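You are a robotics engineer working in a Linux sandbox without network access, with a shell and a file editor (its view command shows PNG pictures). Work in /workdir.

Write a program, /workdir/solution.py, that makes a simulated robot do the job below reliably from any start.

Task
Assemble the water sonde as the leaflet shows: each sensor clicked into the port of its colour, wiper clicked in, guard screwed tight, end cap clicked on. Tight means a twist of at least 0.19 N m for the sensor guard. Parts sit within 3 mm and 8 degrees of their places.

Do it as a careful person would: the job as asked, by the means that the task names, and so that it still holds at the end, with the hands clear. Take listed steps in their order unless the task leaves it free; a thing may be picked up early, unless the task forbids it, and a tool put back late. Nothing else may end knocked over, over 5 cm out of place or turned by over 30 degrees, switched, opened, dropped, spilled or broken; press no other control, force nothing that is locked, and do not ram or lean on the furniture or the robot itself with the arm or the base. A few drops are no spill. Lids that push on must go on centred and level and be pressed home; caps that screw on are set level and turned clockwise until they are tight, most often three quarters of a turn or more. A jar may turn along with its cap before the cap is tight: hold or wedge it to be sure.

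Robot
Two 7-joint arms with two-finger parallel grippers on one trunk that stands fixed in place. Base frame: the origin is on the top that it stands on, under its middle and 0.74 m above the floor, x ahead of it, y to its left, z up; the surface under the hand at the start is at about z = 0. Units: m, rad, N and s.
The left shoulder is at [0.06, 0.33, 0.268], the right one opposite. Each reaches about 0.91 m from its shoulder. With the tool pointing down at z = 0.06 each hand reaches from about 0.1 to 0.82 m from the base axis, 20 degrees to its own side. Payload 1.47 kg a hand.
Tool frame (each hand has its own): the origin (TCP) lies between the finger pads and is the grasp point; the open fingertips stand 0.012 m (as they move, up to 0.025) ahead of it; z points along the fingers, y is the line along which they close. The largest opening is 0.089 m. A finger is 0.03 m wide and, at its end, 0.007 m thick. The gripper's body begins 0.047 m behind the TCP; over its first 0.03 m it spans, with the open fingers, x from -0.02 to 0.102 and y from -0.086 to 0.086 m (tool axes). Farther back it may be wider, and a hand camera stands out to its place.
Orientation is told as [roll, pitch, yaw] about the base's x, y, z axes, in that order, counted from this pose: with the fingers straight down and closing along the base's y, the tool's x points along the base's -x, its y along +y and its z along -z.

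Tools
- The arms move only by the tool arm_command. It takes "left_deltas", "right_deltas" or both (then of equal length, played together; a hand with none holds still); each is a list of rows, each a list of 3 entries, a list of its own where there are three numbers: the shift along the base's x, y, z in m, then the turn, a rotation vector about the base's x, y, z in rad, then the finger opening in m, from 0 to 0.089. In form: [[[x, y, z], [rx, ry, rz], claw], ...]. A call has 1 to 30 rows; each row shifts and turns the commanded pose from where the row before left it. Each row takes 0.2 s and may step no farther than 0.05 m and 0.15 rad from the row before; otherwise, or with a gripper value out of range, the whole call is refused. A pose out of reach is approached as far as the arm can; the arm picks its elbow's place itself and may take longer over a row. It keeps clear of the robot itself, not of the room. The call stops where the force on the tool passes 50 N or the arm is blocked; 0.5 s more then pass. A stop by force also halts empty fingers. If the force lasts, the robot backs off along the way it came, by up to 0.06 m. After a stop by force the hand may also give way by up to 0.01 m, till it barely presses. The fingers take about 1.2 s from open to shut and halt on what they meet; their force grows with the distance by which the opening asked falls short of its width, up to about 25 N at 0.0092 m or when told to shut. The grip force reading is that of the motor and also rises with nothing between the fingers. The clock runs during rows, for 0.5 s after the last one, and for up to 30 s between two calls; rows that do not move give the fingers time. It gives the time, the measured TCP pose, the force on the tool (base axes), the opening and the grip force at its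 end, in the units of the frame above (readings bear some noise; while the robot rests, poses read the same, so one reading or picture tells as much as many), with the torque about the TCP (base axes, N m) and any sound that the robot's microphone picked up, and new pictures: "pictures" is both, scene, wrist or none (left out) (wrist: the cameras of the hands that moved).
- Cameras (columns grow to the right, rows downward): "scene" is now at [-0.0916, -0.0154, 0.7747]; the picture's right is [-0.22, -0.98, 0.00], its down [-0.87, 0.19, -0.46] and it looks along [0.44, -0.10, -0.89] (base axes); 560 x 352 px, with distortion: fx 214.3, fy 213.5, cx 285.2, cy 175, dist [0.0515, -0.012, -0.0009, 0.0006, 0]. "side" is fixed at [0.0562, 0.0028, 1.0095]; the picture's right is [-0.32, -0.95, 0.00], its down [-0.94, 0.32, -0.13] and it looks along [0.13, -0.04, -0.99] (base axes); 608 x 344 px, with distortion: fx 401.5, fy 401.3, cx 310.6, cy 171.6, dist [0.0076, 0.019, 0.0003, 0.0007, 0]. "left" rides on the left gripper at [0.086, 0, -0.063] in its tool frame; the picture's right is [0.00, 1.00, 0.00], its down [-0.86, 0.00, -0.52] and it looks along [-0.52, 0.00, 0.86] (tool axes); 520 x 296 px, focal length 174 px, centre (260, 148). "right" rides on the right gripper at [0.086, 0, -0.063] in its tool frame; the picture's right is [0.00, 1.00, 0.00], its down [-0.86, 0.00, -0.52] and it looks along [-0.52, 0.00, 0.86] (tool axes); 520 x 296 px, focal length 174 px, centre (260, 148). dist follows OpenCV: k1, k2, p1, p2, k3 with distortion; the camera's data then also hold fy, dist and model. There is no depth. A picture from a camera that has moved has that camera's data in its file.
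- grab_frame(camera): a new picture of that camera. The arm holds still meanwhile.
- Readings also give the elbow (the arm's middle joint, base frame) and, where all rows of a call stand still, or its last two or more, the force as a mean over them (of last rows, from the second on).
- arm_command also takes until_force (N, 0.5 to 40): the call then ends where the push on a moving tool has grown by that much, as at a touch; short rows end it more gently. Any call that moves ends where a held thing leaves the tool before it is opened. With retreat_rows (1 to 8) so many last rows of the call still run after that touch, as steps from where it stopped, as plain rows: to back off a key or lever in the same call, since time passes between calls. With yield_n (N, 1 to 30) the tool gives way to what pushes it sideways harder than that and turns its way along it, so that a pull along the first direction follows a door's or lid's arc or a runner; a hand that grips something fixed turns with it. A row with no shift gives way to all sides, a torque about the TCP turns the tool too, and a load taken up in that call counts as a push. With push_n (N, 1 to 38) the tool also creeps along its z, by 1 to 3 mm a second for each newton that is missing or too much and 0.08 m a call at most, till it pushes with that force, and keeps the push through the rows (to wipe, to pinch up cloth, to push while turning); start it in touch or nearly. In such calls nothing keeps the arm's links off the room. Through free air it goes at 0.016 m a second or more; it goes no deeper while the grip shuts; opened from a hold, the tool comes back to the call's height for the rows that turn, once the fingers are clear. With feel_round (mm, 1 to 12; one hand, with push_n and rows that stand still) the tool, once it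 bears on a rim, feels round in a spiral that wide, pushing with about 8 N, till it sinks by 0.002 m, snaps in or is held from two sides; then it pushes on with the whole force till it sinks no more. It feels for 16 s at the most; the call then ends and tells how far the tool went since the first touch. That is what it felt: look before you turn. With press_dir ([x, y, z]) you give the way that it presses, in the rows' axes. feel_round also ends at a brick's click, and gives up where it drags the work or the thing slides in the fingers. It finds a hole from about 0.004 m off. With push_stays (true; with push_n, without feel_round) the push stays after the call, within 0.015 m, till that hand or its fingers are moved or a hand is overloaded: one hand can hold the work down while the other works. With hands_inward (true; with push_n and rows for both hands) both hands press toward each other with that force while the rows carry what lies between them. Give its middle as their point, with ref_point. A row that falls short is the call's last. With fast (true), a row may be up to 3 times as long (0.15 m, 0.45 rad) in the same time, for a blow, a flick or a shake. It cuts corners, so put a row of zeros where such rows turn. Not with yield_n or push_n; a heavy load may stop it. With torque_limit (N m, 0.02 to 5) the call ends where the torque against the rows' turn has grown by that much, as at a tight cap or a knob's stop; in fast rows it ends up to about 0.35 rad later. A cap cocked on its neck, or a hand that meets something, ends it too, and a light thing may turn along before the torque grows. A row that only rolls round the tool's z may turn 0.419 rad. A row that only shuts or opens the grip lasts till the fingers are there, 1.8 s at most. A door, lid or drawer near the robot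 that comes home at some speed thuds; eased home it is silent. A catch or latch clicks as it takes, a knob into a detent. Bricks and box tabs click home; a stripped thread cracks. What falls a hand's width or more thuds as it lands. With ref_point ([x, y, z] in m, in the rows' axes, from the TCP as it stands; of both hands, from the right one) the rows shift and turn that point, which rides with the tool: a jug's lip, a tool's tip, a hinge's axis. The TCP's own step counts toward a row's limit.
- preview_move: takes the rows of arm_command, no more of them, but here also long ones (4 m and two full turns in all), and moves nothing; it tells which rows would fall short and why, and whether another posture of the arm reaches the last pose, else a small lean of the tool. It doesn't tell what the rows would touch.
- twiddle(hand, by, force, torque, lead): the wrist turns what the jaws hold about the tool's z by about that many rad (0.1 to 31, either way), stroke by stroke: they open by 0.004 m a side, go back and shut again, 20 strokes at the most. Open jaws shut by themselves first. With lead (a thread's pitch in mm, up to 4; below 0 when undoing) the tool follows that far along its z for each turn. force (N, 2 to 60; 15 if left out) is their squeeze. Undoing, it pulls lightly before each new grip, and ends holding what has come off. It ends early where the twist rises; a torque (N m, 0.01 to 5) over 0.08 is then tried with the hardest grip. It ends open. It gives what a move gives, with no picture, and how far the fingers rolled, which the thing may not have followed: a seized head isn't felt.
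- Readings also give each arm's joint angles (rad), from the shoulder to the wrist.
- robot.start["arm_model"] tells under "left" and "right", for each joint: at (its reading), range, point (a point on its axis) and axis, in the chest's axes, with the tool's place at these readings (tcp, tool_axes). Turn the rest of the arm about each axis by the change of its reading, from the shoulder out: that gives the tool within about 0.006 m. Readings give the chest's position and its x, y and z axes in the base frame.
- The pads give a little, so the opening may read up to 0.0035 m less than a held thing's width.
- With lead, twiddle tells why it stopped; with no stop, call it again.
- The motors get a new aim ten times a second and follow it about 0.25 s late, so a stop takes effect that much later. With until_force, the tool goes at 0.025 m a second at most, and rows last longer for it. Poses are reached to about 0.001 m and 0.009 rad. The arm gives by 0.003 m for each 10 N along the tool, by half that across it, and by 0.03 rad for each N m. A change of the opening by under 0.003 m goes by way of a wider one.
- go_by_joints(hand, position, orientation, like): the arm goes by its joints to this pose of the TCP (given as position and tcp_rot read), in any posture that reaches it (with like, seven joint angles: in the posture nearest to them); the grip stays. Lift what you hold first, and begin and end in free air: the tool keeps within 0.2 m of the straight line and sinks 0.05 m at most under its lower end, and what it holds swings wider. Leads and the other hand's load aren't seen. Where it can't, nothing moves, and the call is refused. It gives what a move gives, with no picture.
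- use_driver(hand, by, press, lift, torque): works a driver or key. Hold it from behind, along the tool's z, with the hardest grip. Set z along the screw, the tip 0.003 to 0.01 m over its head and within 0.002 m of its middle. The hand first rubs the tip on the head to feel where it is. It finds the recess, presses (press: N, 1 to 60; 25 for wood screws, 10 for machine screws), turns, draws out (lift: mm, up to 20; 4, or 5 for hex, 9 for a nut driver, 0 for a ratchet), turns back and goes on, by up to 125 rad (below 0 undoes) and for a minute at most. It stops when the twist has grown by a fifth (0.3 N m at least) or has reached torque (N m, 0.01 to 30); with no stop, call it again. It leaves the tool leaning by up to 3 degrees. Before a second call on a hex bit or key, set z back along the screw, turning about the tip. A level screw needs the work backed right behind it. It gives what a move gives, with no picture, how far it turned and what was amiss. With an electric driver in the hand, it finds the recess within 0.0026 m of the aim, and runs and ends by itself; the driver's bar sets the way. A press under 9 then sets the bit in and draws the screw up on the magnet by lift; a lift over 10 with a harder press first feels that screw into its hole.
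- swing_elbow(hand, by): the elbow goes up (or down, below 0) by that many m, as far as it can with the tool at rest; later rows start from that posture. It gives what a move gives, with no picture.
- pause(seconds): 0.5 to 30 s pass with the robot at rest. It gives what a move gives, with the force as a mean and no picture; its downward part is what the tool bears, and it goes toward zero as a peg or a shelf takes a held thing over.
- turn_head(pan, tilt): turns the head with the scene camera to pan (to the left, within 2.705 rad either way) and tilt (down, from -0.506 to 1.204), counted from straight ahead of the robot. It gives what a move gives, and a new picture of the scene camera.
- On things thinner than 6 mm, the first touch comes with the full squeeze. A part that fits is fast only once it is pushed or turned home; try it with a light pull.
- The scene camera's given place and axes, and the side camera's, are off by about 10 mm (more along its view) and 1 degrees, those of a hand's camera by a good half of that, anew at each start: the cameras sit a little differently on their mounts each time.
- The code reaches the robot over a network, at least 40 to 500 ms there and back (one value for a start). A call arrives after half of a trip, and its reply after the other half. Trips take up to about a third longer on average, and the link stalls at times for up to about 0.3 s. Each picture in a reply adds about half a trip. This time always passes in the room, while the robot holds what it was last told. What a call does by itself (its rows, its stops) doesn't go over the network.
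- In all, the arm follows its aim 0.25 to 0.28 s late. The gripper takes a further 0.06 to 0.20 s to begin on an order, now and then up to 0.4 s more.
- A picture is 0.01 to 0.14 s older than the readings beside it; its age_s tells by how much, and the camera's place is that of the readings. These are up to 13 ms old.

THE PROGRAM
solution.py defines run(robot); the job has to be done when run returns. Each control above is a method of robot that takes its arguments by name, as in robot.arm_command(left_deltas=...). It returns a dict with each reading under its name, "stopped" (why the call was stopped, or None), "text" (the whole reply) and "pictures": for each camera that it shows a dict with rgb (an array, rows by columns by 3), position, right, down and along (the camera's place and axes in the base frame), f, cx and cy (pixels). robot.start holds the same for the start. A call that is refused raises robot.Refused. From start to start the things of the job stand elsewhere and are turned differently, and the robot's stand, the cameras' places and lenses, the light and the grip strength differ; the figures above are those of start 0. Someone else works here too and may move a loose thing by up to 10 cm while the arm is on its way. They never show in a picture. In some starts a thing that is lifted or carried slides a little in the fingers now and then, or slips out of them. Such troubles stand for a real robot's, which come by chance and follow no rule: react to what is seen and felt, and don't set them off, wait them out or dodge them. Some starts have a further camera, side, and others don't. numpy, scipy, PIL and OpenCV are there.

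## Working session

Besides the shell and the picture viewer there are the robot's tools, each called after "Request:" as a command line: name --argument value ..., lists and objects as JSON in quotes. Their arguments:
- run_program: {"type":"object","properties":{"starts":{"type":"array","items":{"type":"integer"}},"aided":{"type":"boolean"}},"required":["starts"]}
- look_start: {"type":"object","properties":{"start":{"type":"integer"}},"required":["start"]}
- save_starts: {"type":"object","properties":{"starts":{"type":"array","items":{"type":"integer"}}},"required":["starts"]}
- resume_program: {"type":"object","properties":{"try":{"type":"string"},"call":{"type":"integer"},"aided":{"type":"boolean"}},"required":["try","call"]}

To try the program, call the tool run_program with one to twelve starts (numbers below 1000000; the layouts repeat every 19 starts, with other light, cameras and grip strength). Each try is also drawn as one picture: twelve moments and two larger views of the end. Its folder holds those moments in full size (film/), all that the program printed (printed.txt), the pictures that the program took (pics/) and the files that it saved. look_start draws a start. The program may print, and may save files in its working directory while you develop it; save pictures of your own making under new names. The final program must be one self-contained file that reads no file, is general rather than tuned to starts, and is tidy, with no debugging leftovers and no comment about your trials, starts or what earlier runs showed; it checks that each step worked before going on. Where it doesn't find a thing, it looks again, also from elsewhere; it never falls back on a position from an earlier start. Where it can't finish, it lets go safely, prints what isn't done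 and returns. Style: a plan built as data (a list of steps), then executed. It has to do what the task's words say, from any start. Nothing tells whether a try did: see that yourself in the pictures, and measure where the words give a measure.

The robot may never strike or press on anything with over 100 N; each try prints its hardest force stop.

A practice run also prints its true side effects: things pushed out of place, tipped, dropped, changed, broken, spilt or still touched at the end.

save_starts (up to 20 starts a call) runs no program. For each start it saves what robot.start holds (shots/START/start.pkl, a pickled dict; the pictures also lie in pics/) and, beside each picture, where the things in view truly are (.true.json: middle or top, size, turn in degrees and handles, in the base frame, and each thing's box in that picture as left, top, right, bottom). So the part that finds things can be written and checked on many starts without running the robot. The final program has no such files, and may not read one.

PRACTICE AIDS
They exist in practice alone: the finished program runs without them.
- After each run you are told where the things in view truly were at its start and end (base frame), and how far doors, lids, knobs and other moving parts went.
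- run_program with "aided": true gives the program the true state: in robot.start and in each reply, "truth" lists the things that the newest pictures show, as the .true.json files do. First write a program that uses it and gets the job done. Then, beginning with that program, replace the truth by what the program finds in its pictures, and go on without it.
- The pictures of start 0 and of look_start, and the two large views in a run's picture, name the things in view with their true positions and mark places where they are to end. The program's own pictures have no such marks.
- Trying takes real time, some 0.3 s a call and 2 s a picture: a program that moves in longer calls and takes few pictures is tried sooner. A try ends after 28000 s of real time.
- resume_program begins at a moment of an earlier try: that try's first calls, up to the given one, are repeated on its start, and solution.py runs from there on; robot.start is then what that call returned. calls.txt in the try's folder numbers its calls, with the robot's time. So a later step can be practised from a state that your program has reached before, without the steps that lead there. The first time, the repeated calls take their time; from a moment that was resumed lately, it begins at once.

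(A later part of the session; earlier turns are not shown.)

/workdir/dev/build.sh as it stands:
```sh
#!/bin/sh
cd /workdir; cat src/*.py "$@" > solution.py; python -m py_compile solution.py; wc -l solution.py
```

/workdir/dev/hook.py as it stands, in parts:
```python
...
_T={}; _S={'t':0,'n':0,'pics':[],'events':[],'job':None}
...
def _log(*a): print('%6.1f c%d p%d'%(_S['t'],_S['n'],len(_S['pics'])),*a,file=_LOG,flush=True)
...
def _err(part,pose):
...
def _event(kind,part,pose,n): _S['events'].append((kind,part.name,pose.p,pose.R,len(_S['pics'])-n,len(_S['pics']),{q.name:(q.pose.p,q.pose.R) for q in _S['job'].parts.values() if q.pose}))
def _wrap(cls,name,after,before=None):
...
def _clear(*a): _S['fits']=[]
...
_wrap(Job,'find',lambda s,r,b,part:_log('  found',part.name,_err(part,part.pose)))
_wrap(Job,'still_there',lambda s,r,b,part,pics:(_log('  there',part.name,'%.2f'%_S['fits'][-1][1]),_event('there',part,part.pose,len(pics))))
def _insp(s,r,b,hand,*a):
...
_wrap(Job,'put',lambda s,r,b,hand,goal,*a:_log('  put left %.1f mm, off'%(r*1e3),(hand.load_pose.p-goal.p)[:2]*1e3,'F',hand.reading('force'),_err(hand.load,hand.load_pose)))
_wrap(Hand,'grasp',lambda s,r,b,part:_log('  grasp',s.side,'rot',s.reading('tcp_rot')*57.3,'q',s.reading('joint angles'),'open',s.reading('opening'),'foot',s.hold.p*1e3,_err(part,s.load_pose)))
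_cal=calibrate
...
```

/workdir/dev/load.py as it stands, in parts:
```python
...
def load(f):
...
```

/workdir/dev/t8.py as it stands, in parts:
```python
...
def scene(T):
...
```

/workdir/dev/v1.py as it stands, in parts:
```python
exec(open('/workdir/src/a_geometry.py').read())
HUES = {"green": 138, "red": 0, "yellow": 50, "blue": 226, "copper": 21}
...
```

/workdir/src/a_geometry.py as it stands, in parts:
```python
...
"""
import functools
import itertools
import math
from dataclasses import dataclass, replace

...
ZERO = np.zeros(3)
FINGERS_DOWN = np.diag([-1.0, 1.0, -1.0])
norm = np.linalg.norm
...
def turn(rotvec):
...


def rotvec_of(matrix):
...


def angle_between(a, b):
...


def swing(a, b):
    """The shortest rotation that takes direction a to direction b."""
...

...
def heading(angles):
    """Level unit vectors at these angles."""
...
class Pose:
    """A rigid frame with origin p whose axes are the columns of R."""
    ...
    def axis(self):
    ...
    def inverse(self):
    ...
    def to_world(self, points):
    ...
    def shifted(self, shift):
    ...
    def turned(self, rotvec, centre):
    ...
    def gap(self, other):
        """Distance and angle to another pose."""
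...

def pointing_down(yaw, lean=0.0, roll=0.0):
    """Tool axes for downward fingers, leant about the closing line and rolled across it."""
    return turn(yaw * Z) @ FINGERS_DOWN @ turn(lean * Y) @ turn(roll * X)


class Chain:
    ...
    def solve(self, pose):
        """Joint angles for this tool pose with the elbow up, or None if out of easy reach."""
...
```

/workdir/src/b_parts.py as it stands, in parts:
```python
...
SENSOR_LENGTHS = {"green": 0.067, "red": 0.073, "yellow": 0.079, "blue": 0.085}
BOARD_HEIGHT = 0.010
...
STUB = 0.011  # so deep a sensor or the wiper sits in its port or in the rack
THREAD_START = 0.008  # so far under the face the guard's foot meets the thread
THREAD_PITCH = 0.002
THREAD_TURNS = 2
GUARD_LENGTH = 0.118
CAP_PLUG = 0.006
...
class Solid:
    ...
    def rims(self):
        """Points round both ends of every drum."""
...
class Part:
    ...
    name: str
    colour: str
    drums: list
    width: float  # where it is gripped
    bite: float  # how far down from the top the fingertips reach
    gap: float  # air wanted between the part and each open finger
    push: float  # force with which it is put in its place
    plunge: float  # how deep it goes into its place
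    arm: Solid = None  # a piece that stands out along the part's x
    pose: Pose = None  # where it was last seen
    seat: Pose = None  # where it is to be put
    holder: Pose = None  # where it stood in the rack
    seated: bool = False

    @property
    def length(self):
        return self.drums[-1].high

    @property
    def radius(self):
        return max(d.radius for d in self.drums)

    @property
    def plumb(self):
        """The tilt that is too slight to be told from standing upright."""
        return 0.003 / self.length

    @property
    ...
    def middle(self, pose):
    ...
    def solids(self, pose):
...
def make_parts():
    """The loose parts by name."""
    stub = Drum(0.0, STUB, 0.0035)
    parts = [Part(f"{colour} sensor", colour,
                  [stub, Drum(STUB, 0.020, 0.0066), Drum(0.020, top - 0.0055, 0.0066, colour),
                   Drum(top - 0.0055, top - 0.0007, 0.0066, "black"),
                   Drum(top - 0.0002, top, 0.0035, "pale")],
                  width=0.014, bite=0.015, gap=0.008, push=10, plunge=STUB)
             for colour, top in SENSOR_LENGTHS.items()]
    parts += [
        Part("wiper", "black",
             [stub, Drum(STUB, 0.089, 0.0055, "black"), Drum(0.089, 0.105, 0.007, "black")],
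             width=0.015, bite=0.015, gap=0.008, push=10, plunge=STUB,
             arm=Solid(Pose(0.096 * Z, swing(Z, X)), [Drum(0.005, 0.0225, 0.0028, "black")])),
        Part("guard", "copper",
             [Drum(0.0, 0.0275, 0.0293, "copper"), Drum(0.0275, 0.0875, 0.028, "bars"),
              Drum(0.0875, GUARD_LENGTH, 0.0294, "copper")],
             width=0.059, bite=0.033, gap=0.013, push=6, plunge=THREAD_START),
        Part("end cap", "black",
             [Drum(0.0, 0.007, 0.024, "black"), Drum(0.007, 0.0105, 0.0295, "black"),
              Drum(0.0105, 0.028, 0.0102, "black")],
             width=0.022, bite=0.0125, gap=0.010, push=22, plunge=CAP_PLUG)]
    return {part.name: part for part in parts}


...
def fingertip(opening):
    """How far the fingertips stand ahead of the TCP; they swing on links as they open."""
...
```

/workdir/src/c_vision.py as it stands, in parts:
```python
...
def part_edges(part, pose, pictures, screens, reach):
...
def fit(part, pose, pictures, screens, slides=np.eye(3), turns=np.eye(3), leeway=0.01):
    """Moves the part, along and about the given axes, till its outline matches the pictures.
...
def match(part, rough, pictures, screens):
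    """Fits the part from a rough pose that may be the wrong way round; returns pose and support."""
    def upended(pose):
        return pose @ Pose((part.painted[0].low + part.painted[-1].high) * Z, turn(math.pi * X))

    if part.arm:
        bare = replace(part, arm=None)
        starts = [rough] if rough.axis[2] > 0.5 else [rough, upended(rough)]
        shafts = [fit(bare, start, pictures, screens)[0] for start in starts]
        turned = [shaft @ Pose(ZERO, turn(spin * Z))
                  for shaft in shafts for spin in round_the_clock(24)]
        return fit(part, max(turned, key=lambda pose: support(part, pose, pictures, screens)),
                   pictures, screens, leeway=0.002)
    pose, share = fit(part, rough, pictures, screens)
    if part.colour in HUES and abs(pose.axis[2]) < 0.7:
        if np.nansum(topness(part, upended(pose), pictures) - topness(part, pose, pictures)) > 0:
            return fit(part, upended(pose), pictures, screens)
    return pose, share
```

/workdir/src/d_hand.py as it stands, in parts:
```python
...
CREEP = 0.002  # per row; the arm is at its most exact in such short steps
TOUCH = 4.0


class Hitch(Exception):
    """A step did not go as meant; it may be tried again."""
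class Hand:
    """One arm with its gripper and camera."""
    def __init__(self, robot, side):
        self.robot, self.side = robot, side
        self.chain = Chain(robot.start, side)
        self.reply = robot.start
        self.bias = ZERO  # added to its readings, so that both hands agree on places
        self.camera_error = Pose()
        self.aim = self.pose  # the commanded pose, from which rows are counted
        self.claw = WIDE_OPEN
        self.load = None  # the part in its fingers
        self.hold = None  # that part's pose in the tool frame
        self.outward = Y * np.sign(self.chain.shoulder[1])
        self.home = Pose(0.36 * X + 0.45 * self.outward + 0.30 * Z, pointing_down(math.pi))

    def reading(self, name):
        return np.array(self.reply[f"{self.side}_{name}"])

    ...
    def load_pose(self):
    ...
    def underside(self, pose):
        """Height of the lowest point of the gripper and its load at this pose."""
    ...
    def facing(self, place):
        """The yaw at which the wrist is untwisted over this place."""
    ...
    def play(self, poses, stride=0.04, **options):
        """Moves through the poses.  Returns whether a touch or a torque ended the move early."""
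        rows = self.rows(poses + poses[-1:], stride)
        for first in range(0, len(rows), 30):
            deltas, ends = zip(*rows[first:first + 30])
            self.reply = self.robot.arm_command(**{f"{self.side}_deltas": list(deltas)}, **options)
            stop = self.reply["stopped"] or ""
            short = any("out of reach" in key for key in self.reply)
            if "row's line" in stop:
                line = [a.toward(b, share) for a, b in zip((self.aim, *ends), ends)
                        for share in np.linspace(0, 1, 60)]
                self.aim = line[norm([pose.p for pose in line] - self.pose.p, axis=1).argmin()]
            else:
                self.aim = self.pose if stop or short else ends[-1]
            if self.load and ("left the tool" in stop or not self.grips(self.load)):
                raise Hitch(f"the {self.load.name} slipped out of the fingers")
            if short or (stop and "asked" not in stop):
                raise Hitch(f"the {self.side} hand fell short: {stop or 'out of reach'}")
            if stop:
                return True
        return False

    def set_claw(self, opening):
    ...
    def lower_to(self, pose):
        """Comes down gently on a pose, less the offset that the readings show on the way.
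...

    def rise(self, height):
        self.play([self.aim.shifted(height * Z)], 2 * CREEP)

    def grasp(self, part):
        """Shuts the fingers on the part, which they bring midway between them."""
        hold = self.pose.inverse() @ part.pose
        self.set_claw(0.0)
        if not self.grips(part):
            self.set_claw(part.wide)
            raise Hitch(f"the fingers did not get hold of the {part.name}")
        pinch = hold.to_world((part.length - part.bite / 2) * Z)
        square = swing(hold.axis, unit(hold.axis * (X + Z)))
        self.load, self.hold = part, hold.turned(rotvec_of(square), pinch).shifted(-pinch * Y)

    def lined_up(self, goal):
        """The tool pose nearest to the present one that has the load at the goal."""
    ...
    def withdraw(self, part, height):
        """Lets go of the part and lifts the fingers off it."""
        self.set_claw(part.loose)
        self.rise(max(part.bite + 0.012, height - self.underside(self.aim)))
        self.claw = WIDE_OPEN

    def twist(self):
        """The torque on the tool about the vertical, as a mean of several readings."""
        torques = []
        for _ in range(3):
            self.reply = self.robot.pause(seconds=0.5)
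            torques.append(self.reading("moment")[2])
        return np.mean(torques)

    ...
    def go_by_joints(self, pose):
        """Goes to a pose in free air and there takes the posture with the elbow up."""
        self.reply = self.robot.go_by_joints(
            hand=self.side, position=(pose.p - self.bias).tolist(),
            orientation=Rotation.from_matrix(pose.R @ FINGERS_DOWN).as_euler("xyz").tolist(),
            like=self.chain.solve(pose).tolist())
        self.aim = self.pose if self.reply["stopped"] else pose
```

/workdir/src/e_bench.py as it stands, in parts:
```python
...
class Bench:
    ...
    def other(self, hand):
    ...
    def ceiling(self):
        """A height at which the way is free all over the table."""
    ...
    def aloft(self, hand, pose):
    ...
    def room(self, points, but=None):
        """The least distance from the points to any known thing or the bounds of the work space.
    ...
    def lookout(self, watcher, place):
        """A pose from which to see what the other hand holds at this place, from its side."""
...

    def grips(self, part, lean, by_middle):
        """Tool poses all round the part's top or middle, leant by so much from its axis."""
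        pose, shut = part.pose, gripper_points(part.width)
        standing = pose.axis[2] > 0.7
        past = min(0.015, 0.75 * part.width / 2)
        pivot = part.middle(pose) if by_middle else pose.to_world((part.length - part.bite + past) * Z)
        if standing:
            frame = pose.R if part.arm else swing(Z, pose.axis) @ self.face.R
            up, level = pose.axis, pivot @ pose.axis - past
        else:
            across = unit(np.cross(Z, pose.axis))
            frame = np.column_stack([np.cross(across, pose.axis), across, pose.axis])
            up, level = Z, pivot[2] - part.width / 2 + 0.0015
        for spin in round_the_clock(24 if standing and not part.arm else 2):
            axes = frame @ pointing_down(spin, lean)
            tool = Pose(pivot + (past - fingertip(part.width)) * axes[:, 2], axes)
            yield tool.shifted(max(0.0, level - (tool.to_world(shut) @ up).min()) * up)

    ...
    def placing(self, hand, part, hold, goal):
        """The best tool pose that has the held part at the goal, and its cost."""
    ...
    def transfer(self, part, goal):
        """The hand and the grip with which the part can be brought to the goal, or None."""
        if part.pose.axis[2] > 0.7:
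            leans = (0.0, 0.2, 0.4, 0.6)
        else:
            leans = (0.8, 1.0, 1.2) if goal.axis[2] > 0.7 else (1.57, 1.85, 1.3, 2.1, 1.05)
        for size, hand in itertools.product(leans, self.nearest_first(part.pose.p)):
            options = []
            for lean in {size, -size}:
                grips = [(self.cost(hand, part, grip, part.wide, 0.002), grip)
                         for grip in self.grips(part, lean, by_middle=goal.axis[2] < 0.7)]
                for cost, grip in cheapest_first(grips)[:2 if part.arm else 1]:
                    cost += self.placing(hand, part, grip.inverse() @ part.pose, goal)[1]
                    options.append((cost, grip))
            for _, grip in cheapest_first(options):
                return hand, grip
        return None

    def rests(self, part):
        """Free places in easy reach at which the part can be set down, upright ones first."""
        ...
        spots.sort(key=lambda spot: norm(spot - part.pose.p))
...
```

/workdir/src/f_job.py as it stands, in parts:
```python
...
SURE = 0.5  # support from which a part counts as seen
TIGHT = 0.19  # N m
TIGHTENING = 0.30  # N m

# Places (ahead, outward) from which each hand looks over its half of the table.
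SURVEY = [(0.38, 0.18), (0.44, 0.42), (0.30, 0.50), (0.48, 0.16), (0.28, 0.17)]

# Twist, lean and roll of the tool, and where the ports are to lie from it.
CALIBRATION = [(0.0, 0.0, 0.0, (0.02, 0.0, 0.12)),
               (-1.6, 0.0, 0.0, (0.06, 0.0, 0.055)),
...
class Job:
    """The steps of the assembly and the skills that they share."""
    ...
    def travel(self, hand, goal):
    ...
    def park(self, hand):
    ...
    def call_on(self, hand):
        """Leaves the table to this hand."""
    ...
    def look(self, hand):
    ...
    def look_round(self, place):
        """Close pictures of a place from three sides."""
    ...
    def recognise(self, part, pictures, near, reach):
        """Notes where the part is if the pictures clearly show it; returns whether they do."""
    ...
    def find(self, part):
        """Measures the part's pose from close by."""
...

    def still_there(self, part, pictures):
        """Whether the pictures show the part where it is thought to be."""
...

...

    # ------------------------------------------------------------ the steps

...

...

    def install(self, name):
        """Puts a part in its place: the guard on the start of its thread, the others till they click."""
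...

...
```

```bash
cd /workdir && cp -r src src_old && python - <<'E'
def sub(path, *pairs):
    s=open(path).read()
    for a,b in pairs:
        assert s.count(a)==1,(path,a,s.count(a))
        s=s.replace(a,b)
    open(path,'w').write(s)
open('dev/sub.py','w').write('''def sub(path, *pairs):
    s=open(path).read()
    for a,b in pairs:
        assert s.count(a)==1,(path,a,s.count(a))
        s=s.replace(a,b)
    open(path,'w').write(s)
def between(path, a, b, new):
    s=open(path).read(); i=s.index(a); j=s.index(b,i) if b else len(s)
    open(path,'w').write(s[:i]+new+s[j:])
''')
exec(open('dev/sub.py').read())
sub('src/b_parts.py',
('''    arm: Solid = None  # a piece''','''    trifles: tuple = (0.003, 0.0, 0.0)  # for each try, the slide in the fingers that is ignored
    clicks: bool = True
    arm: Solid = None  # a piece'''),
('push=6, plunge=THREAD_START),','push=6, plunge=THREAD_START,\n             trifles=(0.002, 0.0, 0.0), clicks=False),'),
('bite=0.0125, gap=0.010, push=22, plunge=CAP_PLUG)]','bite=0.0135, gap=0.010, push=22, plunge=CAP_PLUG, trifles=(0.006,))]'),
('''    @property
    def wide(self):''','''    @property
    def stands(self):
        return self.pose.axis[2] > 0.7

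    @property
    def wide(self):'''))
sub('src/c_vision.py',
('''    return pose, share
''','''    return pose, share


def pose_in_fingers(part, pose, tool, pictures, screens):
    """The pose to which a held part has slid, if the pictures clearly favour it over this one."""
    def merit(found):
        return found[1] - 4 * slide(pose, found[0])

    pads = tool.to_world((fingertip(part.width) - part.bite / 2) * Z)
    starts = [pose.turned(tilt * tool.R[:, 1], pads).shifted(-drop * Z)
              for tilt in np.linspace(-1.2, 1.2, 25) for drop in (0.0, 0.007)]
    slid, share = max((fit(part, start, pictures, screens, tool.R.T[::2], tool.R.T[1:2], 0.005)
                       for start in starts), key=merit)
    unmoved = fit(part, pose, pictures, screens, leeway=0.0003)[1]
    return slid if share > max(0.45, unmoved + 0.12) else pose
'''))
sub('src/a_geometry.py',
('''def pointing_down(''','''def slide(a, b):
    """One length for how far a small thing has moved and turned between two poses."""
    distance, angle = a.gap(b)
    return max(distance, 0.03 * angle)


def pointing_down('''))
between('src/d_hand.py','    def reading(self, name):','    @property\n    def pose','''    def send(self, control, **arguments):
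        self.reply = control(**arguments)
        self.clicked |= any(word in str(self.reply.get("heard")) for word in ("snap", "click"))

    def send_rows(self, rows, **options):
        self.send(self.robot.arm_command, **{f"{self.side}_deltas": list(rows)}, **options)

    def reading(self, name):
        return np.array(self.reply[f"{self.side}_{name}"])

''')
between('src/d_hand.py','    @property\n    def clicked','    def grips','')
sub('src/d_hand.py',
('''        self.outward = ''','''        self.clicked = False  # whether a click was heard since it took that part
        self.outward = '''),
('''self.reply = self.robot.arm_command(**{f"{self.side}_deltas": list(deltas)}, **options)''','self.send_rows(deltas, **options)'),
('self.pose if stop or short else ends[-1]','self.pose if stop or short or "push_n" in options else ends[-1]'),
('''    def rise(self, height):
        self.play([self.aim.shifted(height * Z)], 2 * CREEP)
''','''    def press_into(self, goal, plunge, push):
        """Lowers the load into a place of this depth; returns whether it came to bear on anything."""
        tool = self.lined_up(goal)
        self.lower_to(tool.shifted((plunge + 0.003) * Z))
        depth = self.aim.p[2] - tool.p[2] + 0.013
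        return self.play([self.aim.shifted(-depth * Z)], CREEP, until_force=push)

    def feel_round(self, push):
        """Spirals with the load pressed on a rim, till it sinks in."""
        self.send_rows([[[0, 0, 0], [0, 0, 0], self.claw]] * 3,
                       push_n=push, feel_round=4, press_dir=[0, 0, -1])
        self.aim = self.pose

    def rise(self, height, **options):
        return self.play([self.aim.shifted(height * Z)], 2 * CREEP, **options)
'''),
('''        self.load, self.hold = part, hold.turned(rotvec_of(square), pinch).shifted(-pinch * Y)
''','''        self.load, self.hold = part, hold.turned(rotvec_of(square), pinch).shifted(-pinch * Y)
        self.clicked = False
'''),
('self.reply = self.robot.pause(seconds=0.5)','self.send(self.robot.pause, seconds=0.5)'),
('''        self.reply = self.robot.go_by_joints(
            hand=self.side, position=(pose.p - self.bias).tolist(),
            orientation=Rotation.from_matrix(pose.R @ FINGERS_DOWN).as_euler("xyz").tolist(),
            like=self.chain.solve(pose).tolist())''','''        self.send(self.robot.go_by_joints, hand=self.side, position=(pose.p - self.bias).tolist(),
                  orientation=Rotation.from_matrix(pose.R @ FINGERS_DOWN).as_euler("xyz").tolist(),
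                  like=self.chain.solve(pose).tolist())'''))
sub('src/e_bench.py',
('''        standing = pose.axis[2] > 0.7
''',''),('if standing:','if part.stands:'),('24 if standing and','24 if part.stands and'),
('''        if part.pose.axis[2] > 0.7:
            leans = (0.0''','''        if part.stands:
            leans = (0.0'''))
between('src/e_bench.py','    def rests(self, part):',None,'''    def free_spots(self, part):
        """Places on the board with room for the part, the nearest first."""
        spots = [self.face.p * (X + Y) + np.array([ahead, aside, BOARD_HEIGHT])
                 for ahead in (0.11, 0.02) for aside in (-0.17, -0.24, 0.17, 0.24)]
        return sorted((spot for spot in spots if self.room(spot[None], but=part) > 0.07),
                      key=lambda spot: norm(spot - part.pose.p))

    def rests(self, part):
        """Poses at which to set the part down: upright, or lying so that it is easy to stand up."""
        spots = self.free_spots(part)
        upright = [part.holder] if part.holder else [Pose(spot) for spot in spots]
        lying = [Pose(spot + part.radius * Z + part.length / 2 * X, swing(Z, -X))
                 for spot in spots if spot[0] > self.face.p[0] + 0.1]
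        return upright if part.stands else upright + lying
''')
between('src/f_job.py','    def still_there(','    # ------------------------------------------------------------ the steps','''    def gone(self, part, pictures):
        """Whether the pictures show the place where the part was, but not the part."""
        screens = self.bench.solids(but=part)
        in_view = sum(len(e.points) for e in part_edges(part, part.pose, pictures, screens, 0))
        return in_view > 40 and fit(part, part.pose, pictures, screens, leeway=0.001)[1] < 0.3

    def note_strays(self, pictures, near, but):
        """Notes whether the guard or the end cap has been moved to near this place."""
        for part in self.parts.values():
            if not (part.holder or part.seated or part is but):
                self.recognise(part, pictures, near, 0.12)

    def inspect(self, hand, trifle):
        """Looks with both cameras how the load sits; returns how far it slid, if over a trifle."""
        part, pose, watcher = hand.load, hand.load_pose, self.bench.other(hand)
        if post := self.bench.lookout(watcher, part.middle(pose)):
            self.travel(watcher, post)
        pictures = [self.look(h) for h in self.hands]
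        self.park(watcher)
        slid = pose_in_fingers(part, pose, hand.pose, pictures, self.bench.solids(but=part))
        if slide(pose, slid) < trifle:
            return 0.0
        hand.hold = hand.pose.inverse() @ slid
        return slide(pose, slid)

    def check_seat(self, part):
        """Looks at a part that has gone into its place, and objects if it is seen to be off."""
        place = part.middle(part.seat)
        pose, share = match(part, part.seat, self.look_round(place), self.bench.solids(but=part))
        if share > SURE:
            part.pose = pose
            if norm(part.middle(pose) - place) > SEAT_SHIFT or angle_between(pose.axis, Z) > SEAT_TILT:
                raise Hitch(f"the {part.name} does not sit right")

    # ------------------------------------------------------------ handling things

    def seize(self, part, hand, grip):
        """Brings the fingers down round the part, watching for things that move, and shuts them."""
        self.call_on(hand)
        hand.claw = part.wide
        self.travel(hand, self.bench.aloft(hand, grip.shifted(0.04 * Z)))
        for height in np.linspace(hand.aim.p[2] - grip.p[2], 0.022, 3):
            if hand.play([grip.shifted(height * Z)], 0.005, until_force=TOUCH):
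                raise Hitch(f"the hand met something on its way down to the {part.name}")
            pictures = [self.look(hand)]
            if self.gone(part, pictures):
                raise Hitch(f"the {part.name} is no longer where it was")
            self.note_strays(pictures, grip.p, but=part)
            if self.bench.cost(hand, part, grip, part.wide, -0.002) == math.inf:
                raise Hitch(f"something now bars the way to the {part.name}")
        if not hand.lower_to(grip) and hand.pose.p[2] > grip.p[2] + 0.004:
            raise Hitch(f"the fingers met something on their way down to the {part.name}")
        if self.gone(part, [self.look(hand)]):
            raise Hitch(f"the {part.name} is not between the fingers")
        hand.grasp(part)

    def pick(self, part, hand, grip):
        self.seize(part, hand, grip)
        if hand.rise(0.016, until_force=FAST):
            self.let_go(hand)
            raise Hitch(f"the {part.name} does not come free")
        part.seated = False

    def let_go(self, hand):
        part = hand.load
        part.pose, hand.load = hand.load_pose, None
        hand.withdraw(part, self.bench.ceiling())

    def carry(self, hand, goal, trifle):
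        """Brings the load over the goal and makes sure how it sits in the fingers."""
        for _ in range(3):
            tool, cost = self.bench.placing(hand, hand.load, hand.hold, goal)
            if cost == math.inf:
                raise Hitch(f"the {hand.load.name} sits too badly in the fingers")
            self.travel(hand, self.bench.aloft(hand, tool).shifted(0.01 * Z))
            if self.inspect(hand, trifle) < 0.005:
                return

    def place(self, hand, goal):
        """Puts the load in its seat or on a rest, and lets go of it."""
        part = hand.load
        seating = goal is part.seat
        plunge, push = (part.plunge, part.push) if seating else (STUB, 5)

        def arrived():
            if seating and part.clicks:
                return hand.clicked
            return hand.load_pose.p[2] < goal.p[2] + 2 * max(part.trifles)

        for trifle in part.trifles:
            self.carry(hand, goal, trifle)
            bears = hand.press_into(goal, plunge, push)
            if bears and not arrived() and (seating or goal is part.holder):
                hand.feel_round(push)
            if (bears or hand.clicked) and arrived():
                part.seated = seating
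                return self.let_go(hand)
        raise Hitch(f"the {part.name} does not go down into place")

    def move_aside(self, part):
        """Moves the part to a rest; returns whether there is a way to do so."""
        for rest in self.bench.rests(part):
            if choice := self.bench.transfer(part, rest):
                self.pick(part, *choice)
                self.place(choice[0], rest)
                return True
        return False

    def fetch(self, part):
        """Takes the part in a grip with which it can be put in its seat; returns the hand."""
        guard = self.parts["guard"]
        for _ in range(4):
            self.find(part)
            if part.stands and (choice := self.bench.transfer(part, part.seat)):
                self.pick(part, *choice)
                return choice[0]
            if part.holder and norm((guard.pose.p - part.pose.p)[:2]) < 0.1:
                self.find(guard)
                if self.move_aside(guard):
                    continue
            if not self.move_aside(part):
                break
        raise Hitch(f"the {part.name} lies where no hand can grip it well")

    def unload(self, hand):
        """Sets the load on a rest, or failing that lowers it till it touches the board."""
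        part = hand.load
        for rest in self.bench.rests(part)[:3]:
            if hand.load and hand.grips(part):
                with contextlib.suppress(Hitch):
                    self.place(hand, rest)
        if hand.load and hand.grips(part):
            spot = max(self.bench.free_spots(part), key=lambda spot: spot @ hand.outward)
            tool = Pose(spot, pointing_down(hand.facing(spot)))
            self.travel(hand, self.bench.aloft(hand, tool))
            hand.play([tool], 0.005, until_force=TOUCH)
            self.let_go(hand)
        elif hand.load:
            part.pose, hand.load = Pose(hand.load_pose.p * (X + Y)), None

    def recover(self):
        """Gets both hands empty and out of the way after a hitch."""
        for hand in sorted(self.hands, key=lambda h: (h.load is not None, -abs(h.pose.p[1]))):
            if hand.load:
                self.unload(hand)
            self.park(hand)

''')
between('src/f_job.py','    def install(self, name):',None,'''    def click_in(self, name):
        part = self.parts[name]
        self.place(self.fetch(part), part.seat)
        self.check_seat(part)

    def turn_wiper(self):
        """The wiper can spin in the fingers; this turns it in its port to point as in the leaflet."""
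        wiper = self.parts["wiper"]
        for _ in range(3):
            error = rotvec_of(wiper.seat.R @ wiper.pose.R.T)[2]
            if abs(error) < SEAT_TILT / 2 or not (choice := self.bench.transfer(wiper, wiper.seat)):
                return
            hand = choice[0]
            self.seize(wiper, *choice)
            hand.play([hand.aim.turned(error * Z, wiper.seat.p)], torque_limit=0.15)
            self.let_go(hand)
            self.check_seat(wiper)

    def set_guard(self):
        guard = self.parts["guard"]
        self.place(self.fetch(guard), guard.seat)

    def screw_stroke(self, hand):
        """Grips the guard and turns it clockwise as far as it goes; returns the twist reached."""
        guard = self.parts["guard"]
        turns_left = max(0.0, THREAD_TURNS - self.screwed / (2 * math.pi))
        top = guard.seat.p + (GUARD_LENGTH + turns_left * THREAD_PITCH) * Z
        grip = Pose(top - (guard.bite - fingertip(guard.width) - 0.003) * Z,
                    pointing_down(hand.facing(top) + STROKE / 2))
        hand.claw = guard.wide
        self.travel(hand, self.bench.aloft(hand, grip))
        if not hand.lower_to(grip):
            raise Hitch("the fingers met something on their way down to the guard")
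        try:
            hand.set_claw(0.0)
            if not hand.grips(guard):
                raise Hitch("the guard is not between the fingers")
            at_rest, twists = hand.twist(), [0.0]
            if hand.play([hand.aim.turned(-STROKE * Z, hand.aim.p)], push_n=4, torque_limit=0.15):
                twists.append(hand.twist() - at_rest)
                while twists[-1] < TIGHTENING and len(twists) < 12:
                    hand.play([hand.aim.turned(-0.06 * Z, hand.aim.p)])
                    twists.append(hand.twist() - at_rest)
            return max(twists)
        finally:
            self.screwed += grip.gap(hand.pose)[1]
            hand.withdraw(guard, self.bench.ceiling())

    def screw_guard(self):
        face = self.bench.face
        hand = min(self.hands, key=lambda h: abs(norm(face.p - h.chain.shoulder) - 0.46))
        self.call_on(hand)
        if not any(self.screw_stroke(hand) > (TIGHT + TIGHTENING) / 2 for _ in range(10)):
            raise Hitch("the guard does not get tight")
        self.check_seat(self.parts["guard"])

    def clear_away(self):
        for hand in self.hands:
            self.park(hand)

    def carry_out(self, step):
        """Tries a step till it has worked, clearing up after each hitch; returns whether it did."""
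        setbacks = (Hitch, self.robot.Refused)
        for _ in range(ATTEMPTS):
            try:
                step.action(self, *step.arguments)
                return True
            except setbacks as hitch:
                print(f"While trying to {step.words}: {hitch}.")
            for _ in range(3):
                with contextlib.suppress(*setbacks):
                    self.recover()
                    break
        return False


@dataclass(frozen=True)
class Step:
    words: str
    action: Callable
    arguments: tuple = ()


PLAN = [
    Step("bring the arms into their working posture", Job.unfold),
    Step("find the sonde's ports", Job.find_sonde),
    Step("find the loose parts", Job.take_stock),
    *(Step(f"click the {colour} sensor into the {colour} port", Job.click_in, (f"{colour} sensor",))
      for colour in SENSOR_LENGTHS),
    Step("click the wiper in", Job.click_in, ("wiper",)),
    Step("point the wiper as in the leaflet", Job.turn_wiper),
    Step("set the guard on its thread", Job.set_guard),
    Step("screw the guard tight", Job.screw_guard),
    Step("click the end cap on", Job.click_in, ("end cap",)),
    Step("take the hands away", Job.clear_away),
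]


def run(robot):
    job = Job(robot)
    for number, step in enumerate(PLAN):
        if not job.carry_out(step):
            print("Not done: " + "; ".join(left.words for left in PLAN[number:]) + ".")
            return
    print("The sonde is assembled.")
''')
sub('src/f_job.py',('''TIGHTENING = 0.30  # N m
''','''TIGHTENING = 0.30  # N m
STROKE = 2.6  # by so much the wrist turns the guard in one grip
FAST = 12  # a part that holds against this pull is not to be lifted
SEAT_SHIFT, SEAT_TILT = 0.003, math.radians(8)
ATTEMPTS = 7
TABLE = (0.3 * X, (0.28, 0.75))  # its middle and how far it reaches along x and y
'''))
sub('src/a_geometry.py',('import functools','import contextlib\nimport functools'),('from dataclasses','from collections.abc import Callable\nfrom dataclasses'))
E
grep -n "guard_top\|plunge" src/e_bench.py; cat dev/t8.py
```

```text
31:        guard_top = centre + (GUARD_LENGTH - THREAD_START - THREAD_TURNS * THREAD_PITCH) * Z
33:            mouth = guard_top if part.name == "end cap" else port.get(part.colour, centre)
34:            part.seat = Pose(mouth - part.plunge * Z, self.face.R)
exec(open('/workdir/dev/load.py').read())
st=pickle.load(open('/workdir/shots/0/start.pkl','rb'))
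import sys
def scene(T):
    job=Job(types.SimpleNamespace(start=st)); b=job.bench
    c=np.array([*T['sonde body']['centre'][:2],0.108]); k=0.01167
    b.place_sonde(c+k*np.array([[-1,-1,0],[-1,1,0],[1,1,0],[1,-1,0]]))
    for n,dy in(('green sensor',.119),('yellow sensor',.157),('wiper',.195),('blue sensor',.233),('red sensor',.271)):
        p=b.parts[n]; p.pose=p.holder=Pose([c[0],c[1]+dy,0.015],b.face.R); b.fixtures.append(Solid(p.holder,RACK))
    g=T['sensor guard']; ax=Z if g['tilt']<10 else (-X if g['centre'][0]<0.2 else -Y)
    b.parts['guard'].pose=Pose(np.array(g['centre'])-0.059*ax,swing(Z,ax))
    g=T['end cap']; ax=turn(X*math.radians(g['tilt']))@Z
    b.parts['end cap'].pose=Pose(np.array(g['centre'])-0.014*ax,swing(Z,ax))
    return job
def eul(p): return (Rotation.from_matrix(p.R@FINGERS_DOWN).as_euler('xyz')*57.3).round()
if __name__=='__main__':
  for f in FILES:
    job=scene(pickle.load(open(f,'rb'))[0]['scene']['truth']); b=job.bench; out=f.split('/')[-2]
    for p in b.parts.values():
        t=time.time(); goals=([p.seat] if p.pose.axis[2]>0.7 else [])+b.rests(p)
        for i,g in enumerate(goals):
            if ch:=b.transfer(p,g): break
        if ch:
            h,grip=ch; tool,c=b.placing(h,p,grip.inverse()@p.pose,g)
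            out+=' |%s %s%d %s>%s %.0fs'%(p.name[:2],h.side[0],i,eul(grip),eul(tool),time.time()-t)
        else: out+=' |%s NONE'%p.name
        p.pose=p.seat; p.seated=True
    print(out.replace('. ',' ').replace('.]',']').replace('-0 ','0 ').replace('  ',' ').replace('  ',' ').replace('[ 0 0','[').replace('[0 0','['),flush=True)
```

```bash
cd /workdir && python - <<'E'
exec(open('dev/sub.py').read())
sub('src/b_parts.py',('THREAD_START = 0.008  # so far under the face the guard\'s foot meets the thread\n','GUARD_DEPTH = 0.012  # so far under the face the guard\'s foot is when it is screwed home\n'),
('plunge=THREAD_START','plunge=GUARD_DEPTH'))
sub('src/e_bench.py',('(GUARD_LENGTH - THREAD_START - THREAD_TURNS * THREAD_PITCH)','(GUARD_LENGTH - GUARD_DEPTH)'))
between('src/f_job.py','        def arrived():','    def move_aside','''        def arrived():
            if seating and part.clicks:
                return hand.clicked
            return bears and hand.load_pose.p[2] < goal.p[2] + plunge - 0.004

        for trifle in part.trifles:
            self.carry(hand, goal, trifle)
            bears = hand.press_into(goal, plunge, push)
            if bears and not arrived() and (seating or goal is part.holder):
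                hand.feel_round(push)
            if arrived() or not hand.lift_off():
                part.seated = seating
                return self.let_go(hand)
        raise Hitch(f"the {part.name} does not go down into place")

''')
sub('src/f_job.py',('if hand.rise(0.016, until_force=FAST):','if not hand.lift_off():'),('FAST = 12  # a part that holds against this pull is not to be lifted\n',''))
sub('src/d_hand.py',('''    def rise(self, height, **options):
        return self.play([self.aim.shifted(height * Z)], 2 * CREEP, **options)
''','''    def lift_off(self):
        """Lifts the load a little; returns whether it came free under a light pull."""
        pressing = max(0.0, self.reading("force")[2])
        return not self.play([self.aim.shifted(0.016 * Z)], CREEP,
                             until_force=min(LIGHT_PULL + pressing, 40))
'''),
('''        self.rise(max(part.bite + 0.012, height - self.underside(self.aim)))
''','''        rise = max(part.bite + 0.012, height - self.underside(self.aim))
        self.play([self.aim.shifted(rise * Z)], 2 * CREEP)
'''),('TOUCH = 4.0\n','TOUCH = 4.0\nLIGHT_PULL = 7.0\n'))
between('dev/hook.py',"_wrap(Job,'still_there'","_wrap(Hand,'grasp'",'''_wrap(Job,'gone',lambda s,r,b,part,pics:(_log('  there',part.name,'%.2f'%_S['fits'][-1][1] if _S['fits'] else 'hidden'),_event('there',part,part.pose,len(pics))),_clear)
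def _insp(s,r,b,hand,*a):
    p,q=max(_S['fits'][:-1],key=lambda f:f[1]-4*slide(b,f[0]))
    _log('  inspect q%.2f/%.2f foot moved'%(q,_S['fits'][-1][1]),(p.p-b.p)@hand.pose.R*1e3,'rot %.1f'%(rotvec_of(p.R@b.R.T)@hand.pose.R[:,1]*57.3),'TAKEN' if r else '',_err(hand.load,hand.load_pose)); _event('inspect',hand.load,p,2); _event('held',hand.load,b,2)
_wrap(Job,'inspect',_insp,lambda s,hand,*a:(_clear(),hand.load_pose)[1])
_wrap(Job,'check_seat',lambda s,r,b,part:(_log('  seat q%.2f'%_S['fits'][-1][1],part.name,(part.middle(_S['fits'][-1][0])-part.middle(part.seat))*1e3,_err(part,_S['fits'][-1][0])),_event('seat',part,_S['fits'][-1][0],len(_S['pics'])-b)),lambda *a:len(_S['pics']))
_wrap(Hand,'press_into',lambda hand,r,b,goal,*a:_log('  put',r,(hand.load_pose.p-goal.p)*1e3,'F',hand.reading('force'),_err(hand.load,hand.load_pose)))
_wrap(Hand,'feel_round',lambda hand,r,b,*a:_log('  FEEL',(hand.load_pose.p-hand.load.seat.p)*1e3,'F',hand.reading('force'),_err(hand.load,hand.load_pose)))
_wrap(Hand,'lift_off',lambda hand,r,b:r or _log('  FAST',hand.reading('force')))
_wrap(Hand,'twist',lambda hand,r,b:_S.setdefault('tw',[]).append(r))
_wrap(Job,'screw_stroke',lambda s,r,b,hand:r and _log('  stroke',hand.side,'%.1f rad'%s.screwed,np.array(_S['tw'])*100,_T['sonde body']['yaw']),lambda *a:_S.update(tw=[]))
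''')
E
cat > dev/exp4.py <<'E'


_grasp=Hand.grasp
def _g(self,part):
    _grasp(self,part)
    if part.arm and not part.seated: self.hold=self.hold@Pose(ZERO,turn(0.25*Z))
Hand.grasp=_g
_lg=Job.let_go
def _let(self,hand):
    part=hand.load
    if part.seated and part.name in('green sensor','end cap') and not _S.get(part.name):
        _S[part.name]=1
        _log('  PULL free:',hand.lift_off(),hand.reading('force'),_err(part,hand.load_pose))
        for f in (3,3):
            hand.play([hand.aim.shifted(0.004*Z)],0.001,until_force=f); _log('  PULL',hand.reading('force'),_err(part,hand.load_pose),_T['sonde body']['centre'])
        hand.press_into(part.seat,part.plunge,part.push) if hand.reading('force')[2]>-3 else hand.play([hand.aim.shifted(-0.006*Z)],0.001,until_force=-hand.reading('force')[2])
    _lg(self,hand)
Job.let_go=_let
E
dev/build.sh dev/hook.py dev/exp4.py
cat > dev/t14.py <<'E'
# feasibility maps
import sys; __name__='x'; exec(open('/workdir/dev/t8.py').read())
mode=sys.argv[1]; bx,by=float(sys.argv[2]),float(sys.argv[3])
T={'sonde body':{'centre':[bx,by]},'sensor guard':{'centre':[.5,-.6,.069],'tilt':0},'end cap':{'centre':[.5,.6,.024],'tilt':0}}
job=scene(T); b=job.bench
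for n in list(b.parts)[:6 if mode=='cap' else 5]: p=b.parts[n]; p.pose=p.seat; p.seated=True
p=b.parts['end cap' if mode=='cap' else 'guard']; rng=np.random.default_rng(0)
print(mode,bx,by)
for x in np.arange(0.52,0.03,-0.04):
    s='%.2f '%x
    for y in np.arange(0.08,-0.61,-0.04):
        z=0.01 if(-.09<x-bx<.2 and abs(y-by)<.31) else 0
        ax=heading(rng.uniform(0,6.28)) if mode=='lying' else Z
        p.pose=Pose(np.array([x,y,z+.029])-.059*ax,swing(Z,ax)) if mode=='lying' else Pose([x,y,z])
        if b.room(p.solids(p.pose)[0].rims(),but=p)<0.003: s+='#'; continue
        c='.'
        if p.stands and (ch:=b.transfer(p,p.seat)): c=ch[0].side[0] if ch[1].axis[2]<-0.99 else ch[0].side[0].upper()
        else:
            for r in b.rests(p):
                if b.transfer(p,r): c='u' if r.axis[2]>.7 else '-'; break
        s+=c
    print(s,flush=True)
E
export OMP_NUM_THREADS=1 OPENBLAS_NUM_THREADS=1; time (python dev/t14.py cap 0.252 -0.095 > /tmp/a & python dev/t14.py guard 0.302 0.055 >/tmp/b; wait); paste /tmp/a /tmp/b
```

```text
1608 solution.py
cap 0.252 -0.095	guard 0.302 0.055
0.52 ############rrrrrr	0.52 ########rrrrrrrrr#
0.48 ############rrrrrr	0.48 llrrrrrrrrrrrrrrr#
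0.44 llrrrrrrrrrrrrrrrr	0.44 llrrrrrrrrrrrrrrr#
0.40 llrrrrrrrrrrrrrrrr	0.40 ##rrrrrrrrrrrrrrr#
0.36 llrrlrrrrrrrrrrrrr	0.36 ###rrrrrrrrrrrrrr#
0.32 lll####rrrrrrrrrrr	0.32 ####rrrrrrrrrrrrr#
0.28 #######rRRRRRrrrrr	0.28 ####rrrrrrrrrrrrr#
0.24 #######RRRRRRRRrrr	0.24 ###rrrrrRRRRRRrrR#
0.20 lll####RRRRRRRRRrr	0.20 lllrrrrRRRRRRRRrR#
0.16 llL.##LRRRRRRRRRrr	0.16 lllrrrRRRRRRRRRRR#
0.12 L###.LLRR####RRRRr	0.12 L###RRRRR####RRR.#
0.08 #####..R#####RRRRr	0.08 #####.RR#####RRR.#
0.04 ######.R#####RRRRr	0.04 ######.R#####RRR.#
real	3m24.496s
user	5m56.273s
sys	0m0.249s
```

Request:
run_program --starts '[2,3,4]' --aided true

```text
start 2: the program ran to its end; ended at 1249 s after 562 calls; force stops 0; side effects: none; picture: runs/015_start2/film.png
truly, at the start (base frame, m): oxygen sensor middle [0.302, 0.238, 0.058], turned -90.0 degrees; turbidity sensor middle [0.302, 0.162, 0.055], turned -90.0 degrees; acidity sensor middle [0.302, 0.276, 0.052], turned -90.0 degrees; salinity sensor middle [0.302, 0.124, 0.049], turned -90.0 degrees; wiper middle [0.302, 0.193, 0.068], turned -90.0 degrees; sensor guard middle [0.332, -0.123, 0.069], turned 36.0 degrees; end cap middle [0.259, -0.273, 0.024], turned 121.0 degrees; sonde leaflet middle [0.627, 0.005, 0.133], turned -90.0 degrees; sonde body middle [0.302, 0.005, 0.059], turned -90.0 degrees; sonde kit board middle [0.357, 0.005, 0.013], turned -90.0 degrees
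truly, at the end (base frame, m): oxygen sensor middle [0.314, -0.006, 0.14], turned -105.0 degrees; turbidity sensor middle [0.314, 0.017, 0.137], turned 0.0 degrees; acidity sensor middle [0.291, 0.017, 0.134], turned -103.0 degrees; salinity sensor middle [0.291, -0.006, 0.131], turned -75.0 degrees; wiper middle [0.3, -0.002, 0.15], turned -104.0 degrees; sensor guard middle [0.302, 0.005, 0.155], turned 86.0 degrees; end cap middle [0.302, 0.005, 0.222], turned 158.0 degrees
While trying to click the end cap on: the end cap slipped out of the fingers.
The sonde is assembled.

start 3: the program ran to its end; ended at 1388 s after 592 calls; force stops 0; side effects: none; picture: runs/015_start3/film.png
truly, at the start (base frame, m): oxygen sensor middle [0.302, 0.188, 0.058], turned -90.0 degrees; turbidity sensor middle [0.302, 0.112, 0.055], turned -90.0 degrees; acidity sensor middle [0.302, 0.226, 0.052], turned -90.0 degrees; salinity sensor middle [0.302, 0.074, 0.049], turned -90.0 degrees; wiper middle [0.302, 0.143, 0.068], turned -90.0 degrees; sensor guard middle [0.137, -0.183, 0.029], turned 85.0 degrees; end cap middle [0.397, -0.228, 0.024], turned 113.0 degrees; sonde body middle [0.302, -0.045, 0.059], turned -90.0 degrees; sonde kit board middle [0.357, -0.045, 0.013], turned -90.0 degrees; sonde leaflet middle [0.628, -0.042, 0.133], turned -92.0 degrees
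truly, at the end (base frame, m): oxygen sensor middle [0.314, -0.057, 0.14], turned -103.0 degrees; turbidity sensor middle [0.314, -0.033, 0.137], turned 0.0 degrees; acidity sensor middle [0.29, -0.033, 0.134], turned -105.0 degrees; salinity sensor middle [0.29, -0.057, 0.131], turned -75.0 degrees; wiper middle [0.3, -0.052, 0.15], turned -107.0 degrees; sensor guard middle [0.302, -0.045, 0.155], turned 117.0 degrees; end cap middle [0.302, -0.045, 0.222], turned 144.0 degrees
The sonde is assembled.

start 4: the program ran to its end; ended at 1260 s after 610 calls; force stops 0; side effects: none; picture: runs/015_start4/film.png
truly, at the start (base frame, m): oxygen sensor middle [0.252, 0.288, 0.058], turned -90.0 degrees; turbidity sensor middle [0.252, 0.212, 0.055], turned -90.0 degrees; acidity sensor middle [0.252, 0.326, 0.052], turned -90.0 degrees; salinity sensor middle [0.252, 0.174, 0.049], turned -90.0 degrees; wiper middle [0.252, 0.243, 0.068], turned -90.0 degrees; sensor guard middle [0.186, 0.171, 0.069], turned -2.0 degrees; end cap middle [0.242, -0.268, 0.021], turned -111.0 degrees; sonde leaflet middle [0.576, 0.036, 0.133], turned -91.0 degrees; sonde body middle [0.252, 0.055, 0.059], turned -90.0 degrees; sonde kit board middle [0.307, 0.055, 0.013], turned -90.0 degrees
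truly, at the end (base frame, m): oxygen sensor middle [0.264, 0.043, 0.14], turned 122.0 degrees; turbidity sensor middle [0.264, 0.066, 0.137], turned 0.0 degrees; acidity sensor middle [0.24, 0.066, 0.134], turned 122.0 degrees; salinity sensor middle [0.24, 0.043, 0.131], turned -75.0 degrees; wiper middle [0.25, 0.048, 0.151], turned -105.0 degrees; sensor guard middle [0.252, 0.055, 0.155], turned -17.0 degrees; end cap middle [0.252, 0.055, 0.222], turned -50.0 degrees
While trying to click the green sensor into the green port: something now bars the way to the green sensor.
While trying to point the wiper as in the leaflet: the fingers met something on their way down to the wiper.
While trying to point the wiper as in the leaflet: the fingers met something on their way down to the wiper.
While trying to point the wiper as in the leaflet: the fingers met something on their way down to the wiper.
While trying to point the wiper as in the leaflet: the fingers met something on their way down to the wiper.
The sonde is assembled.
```

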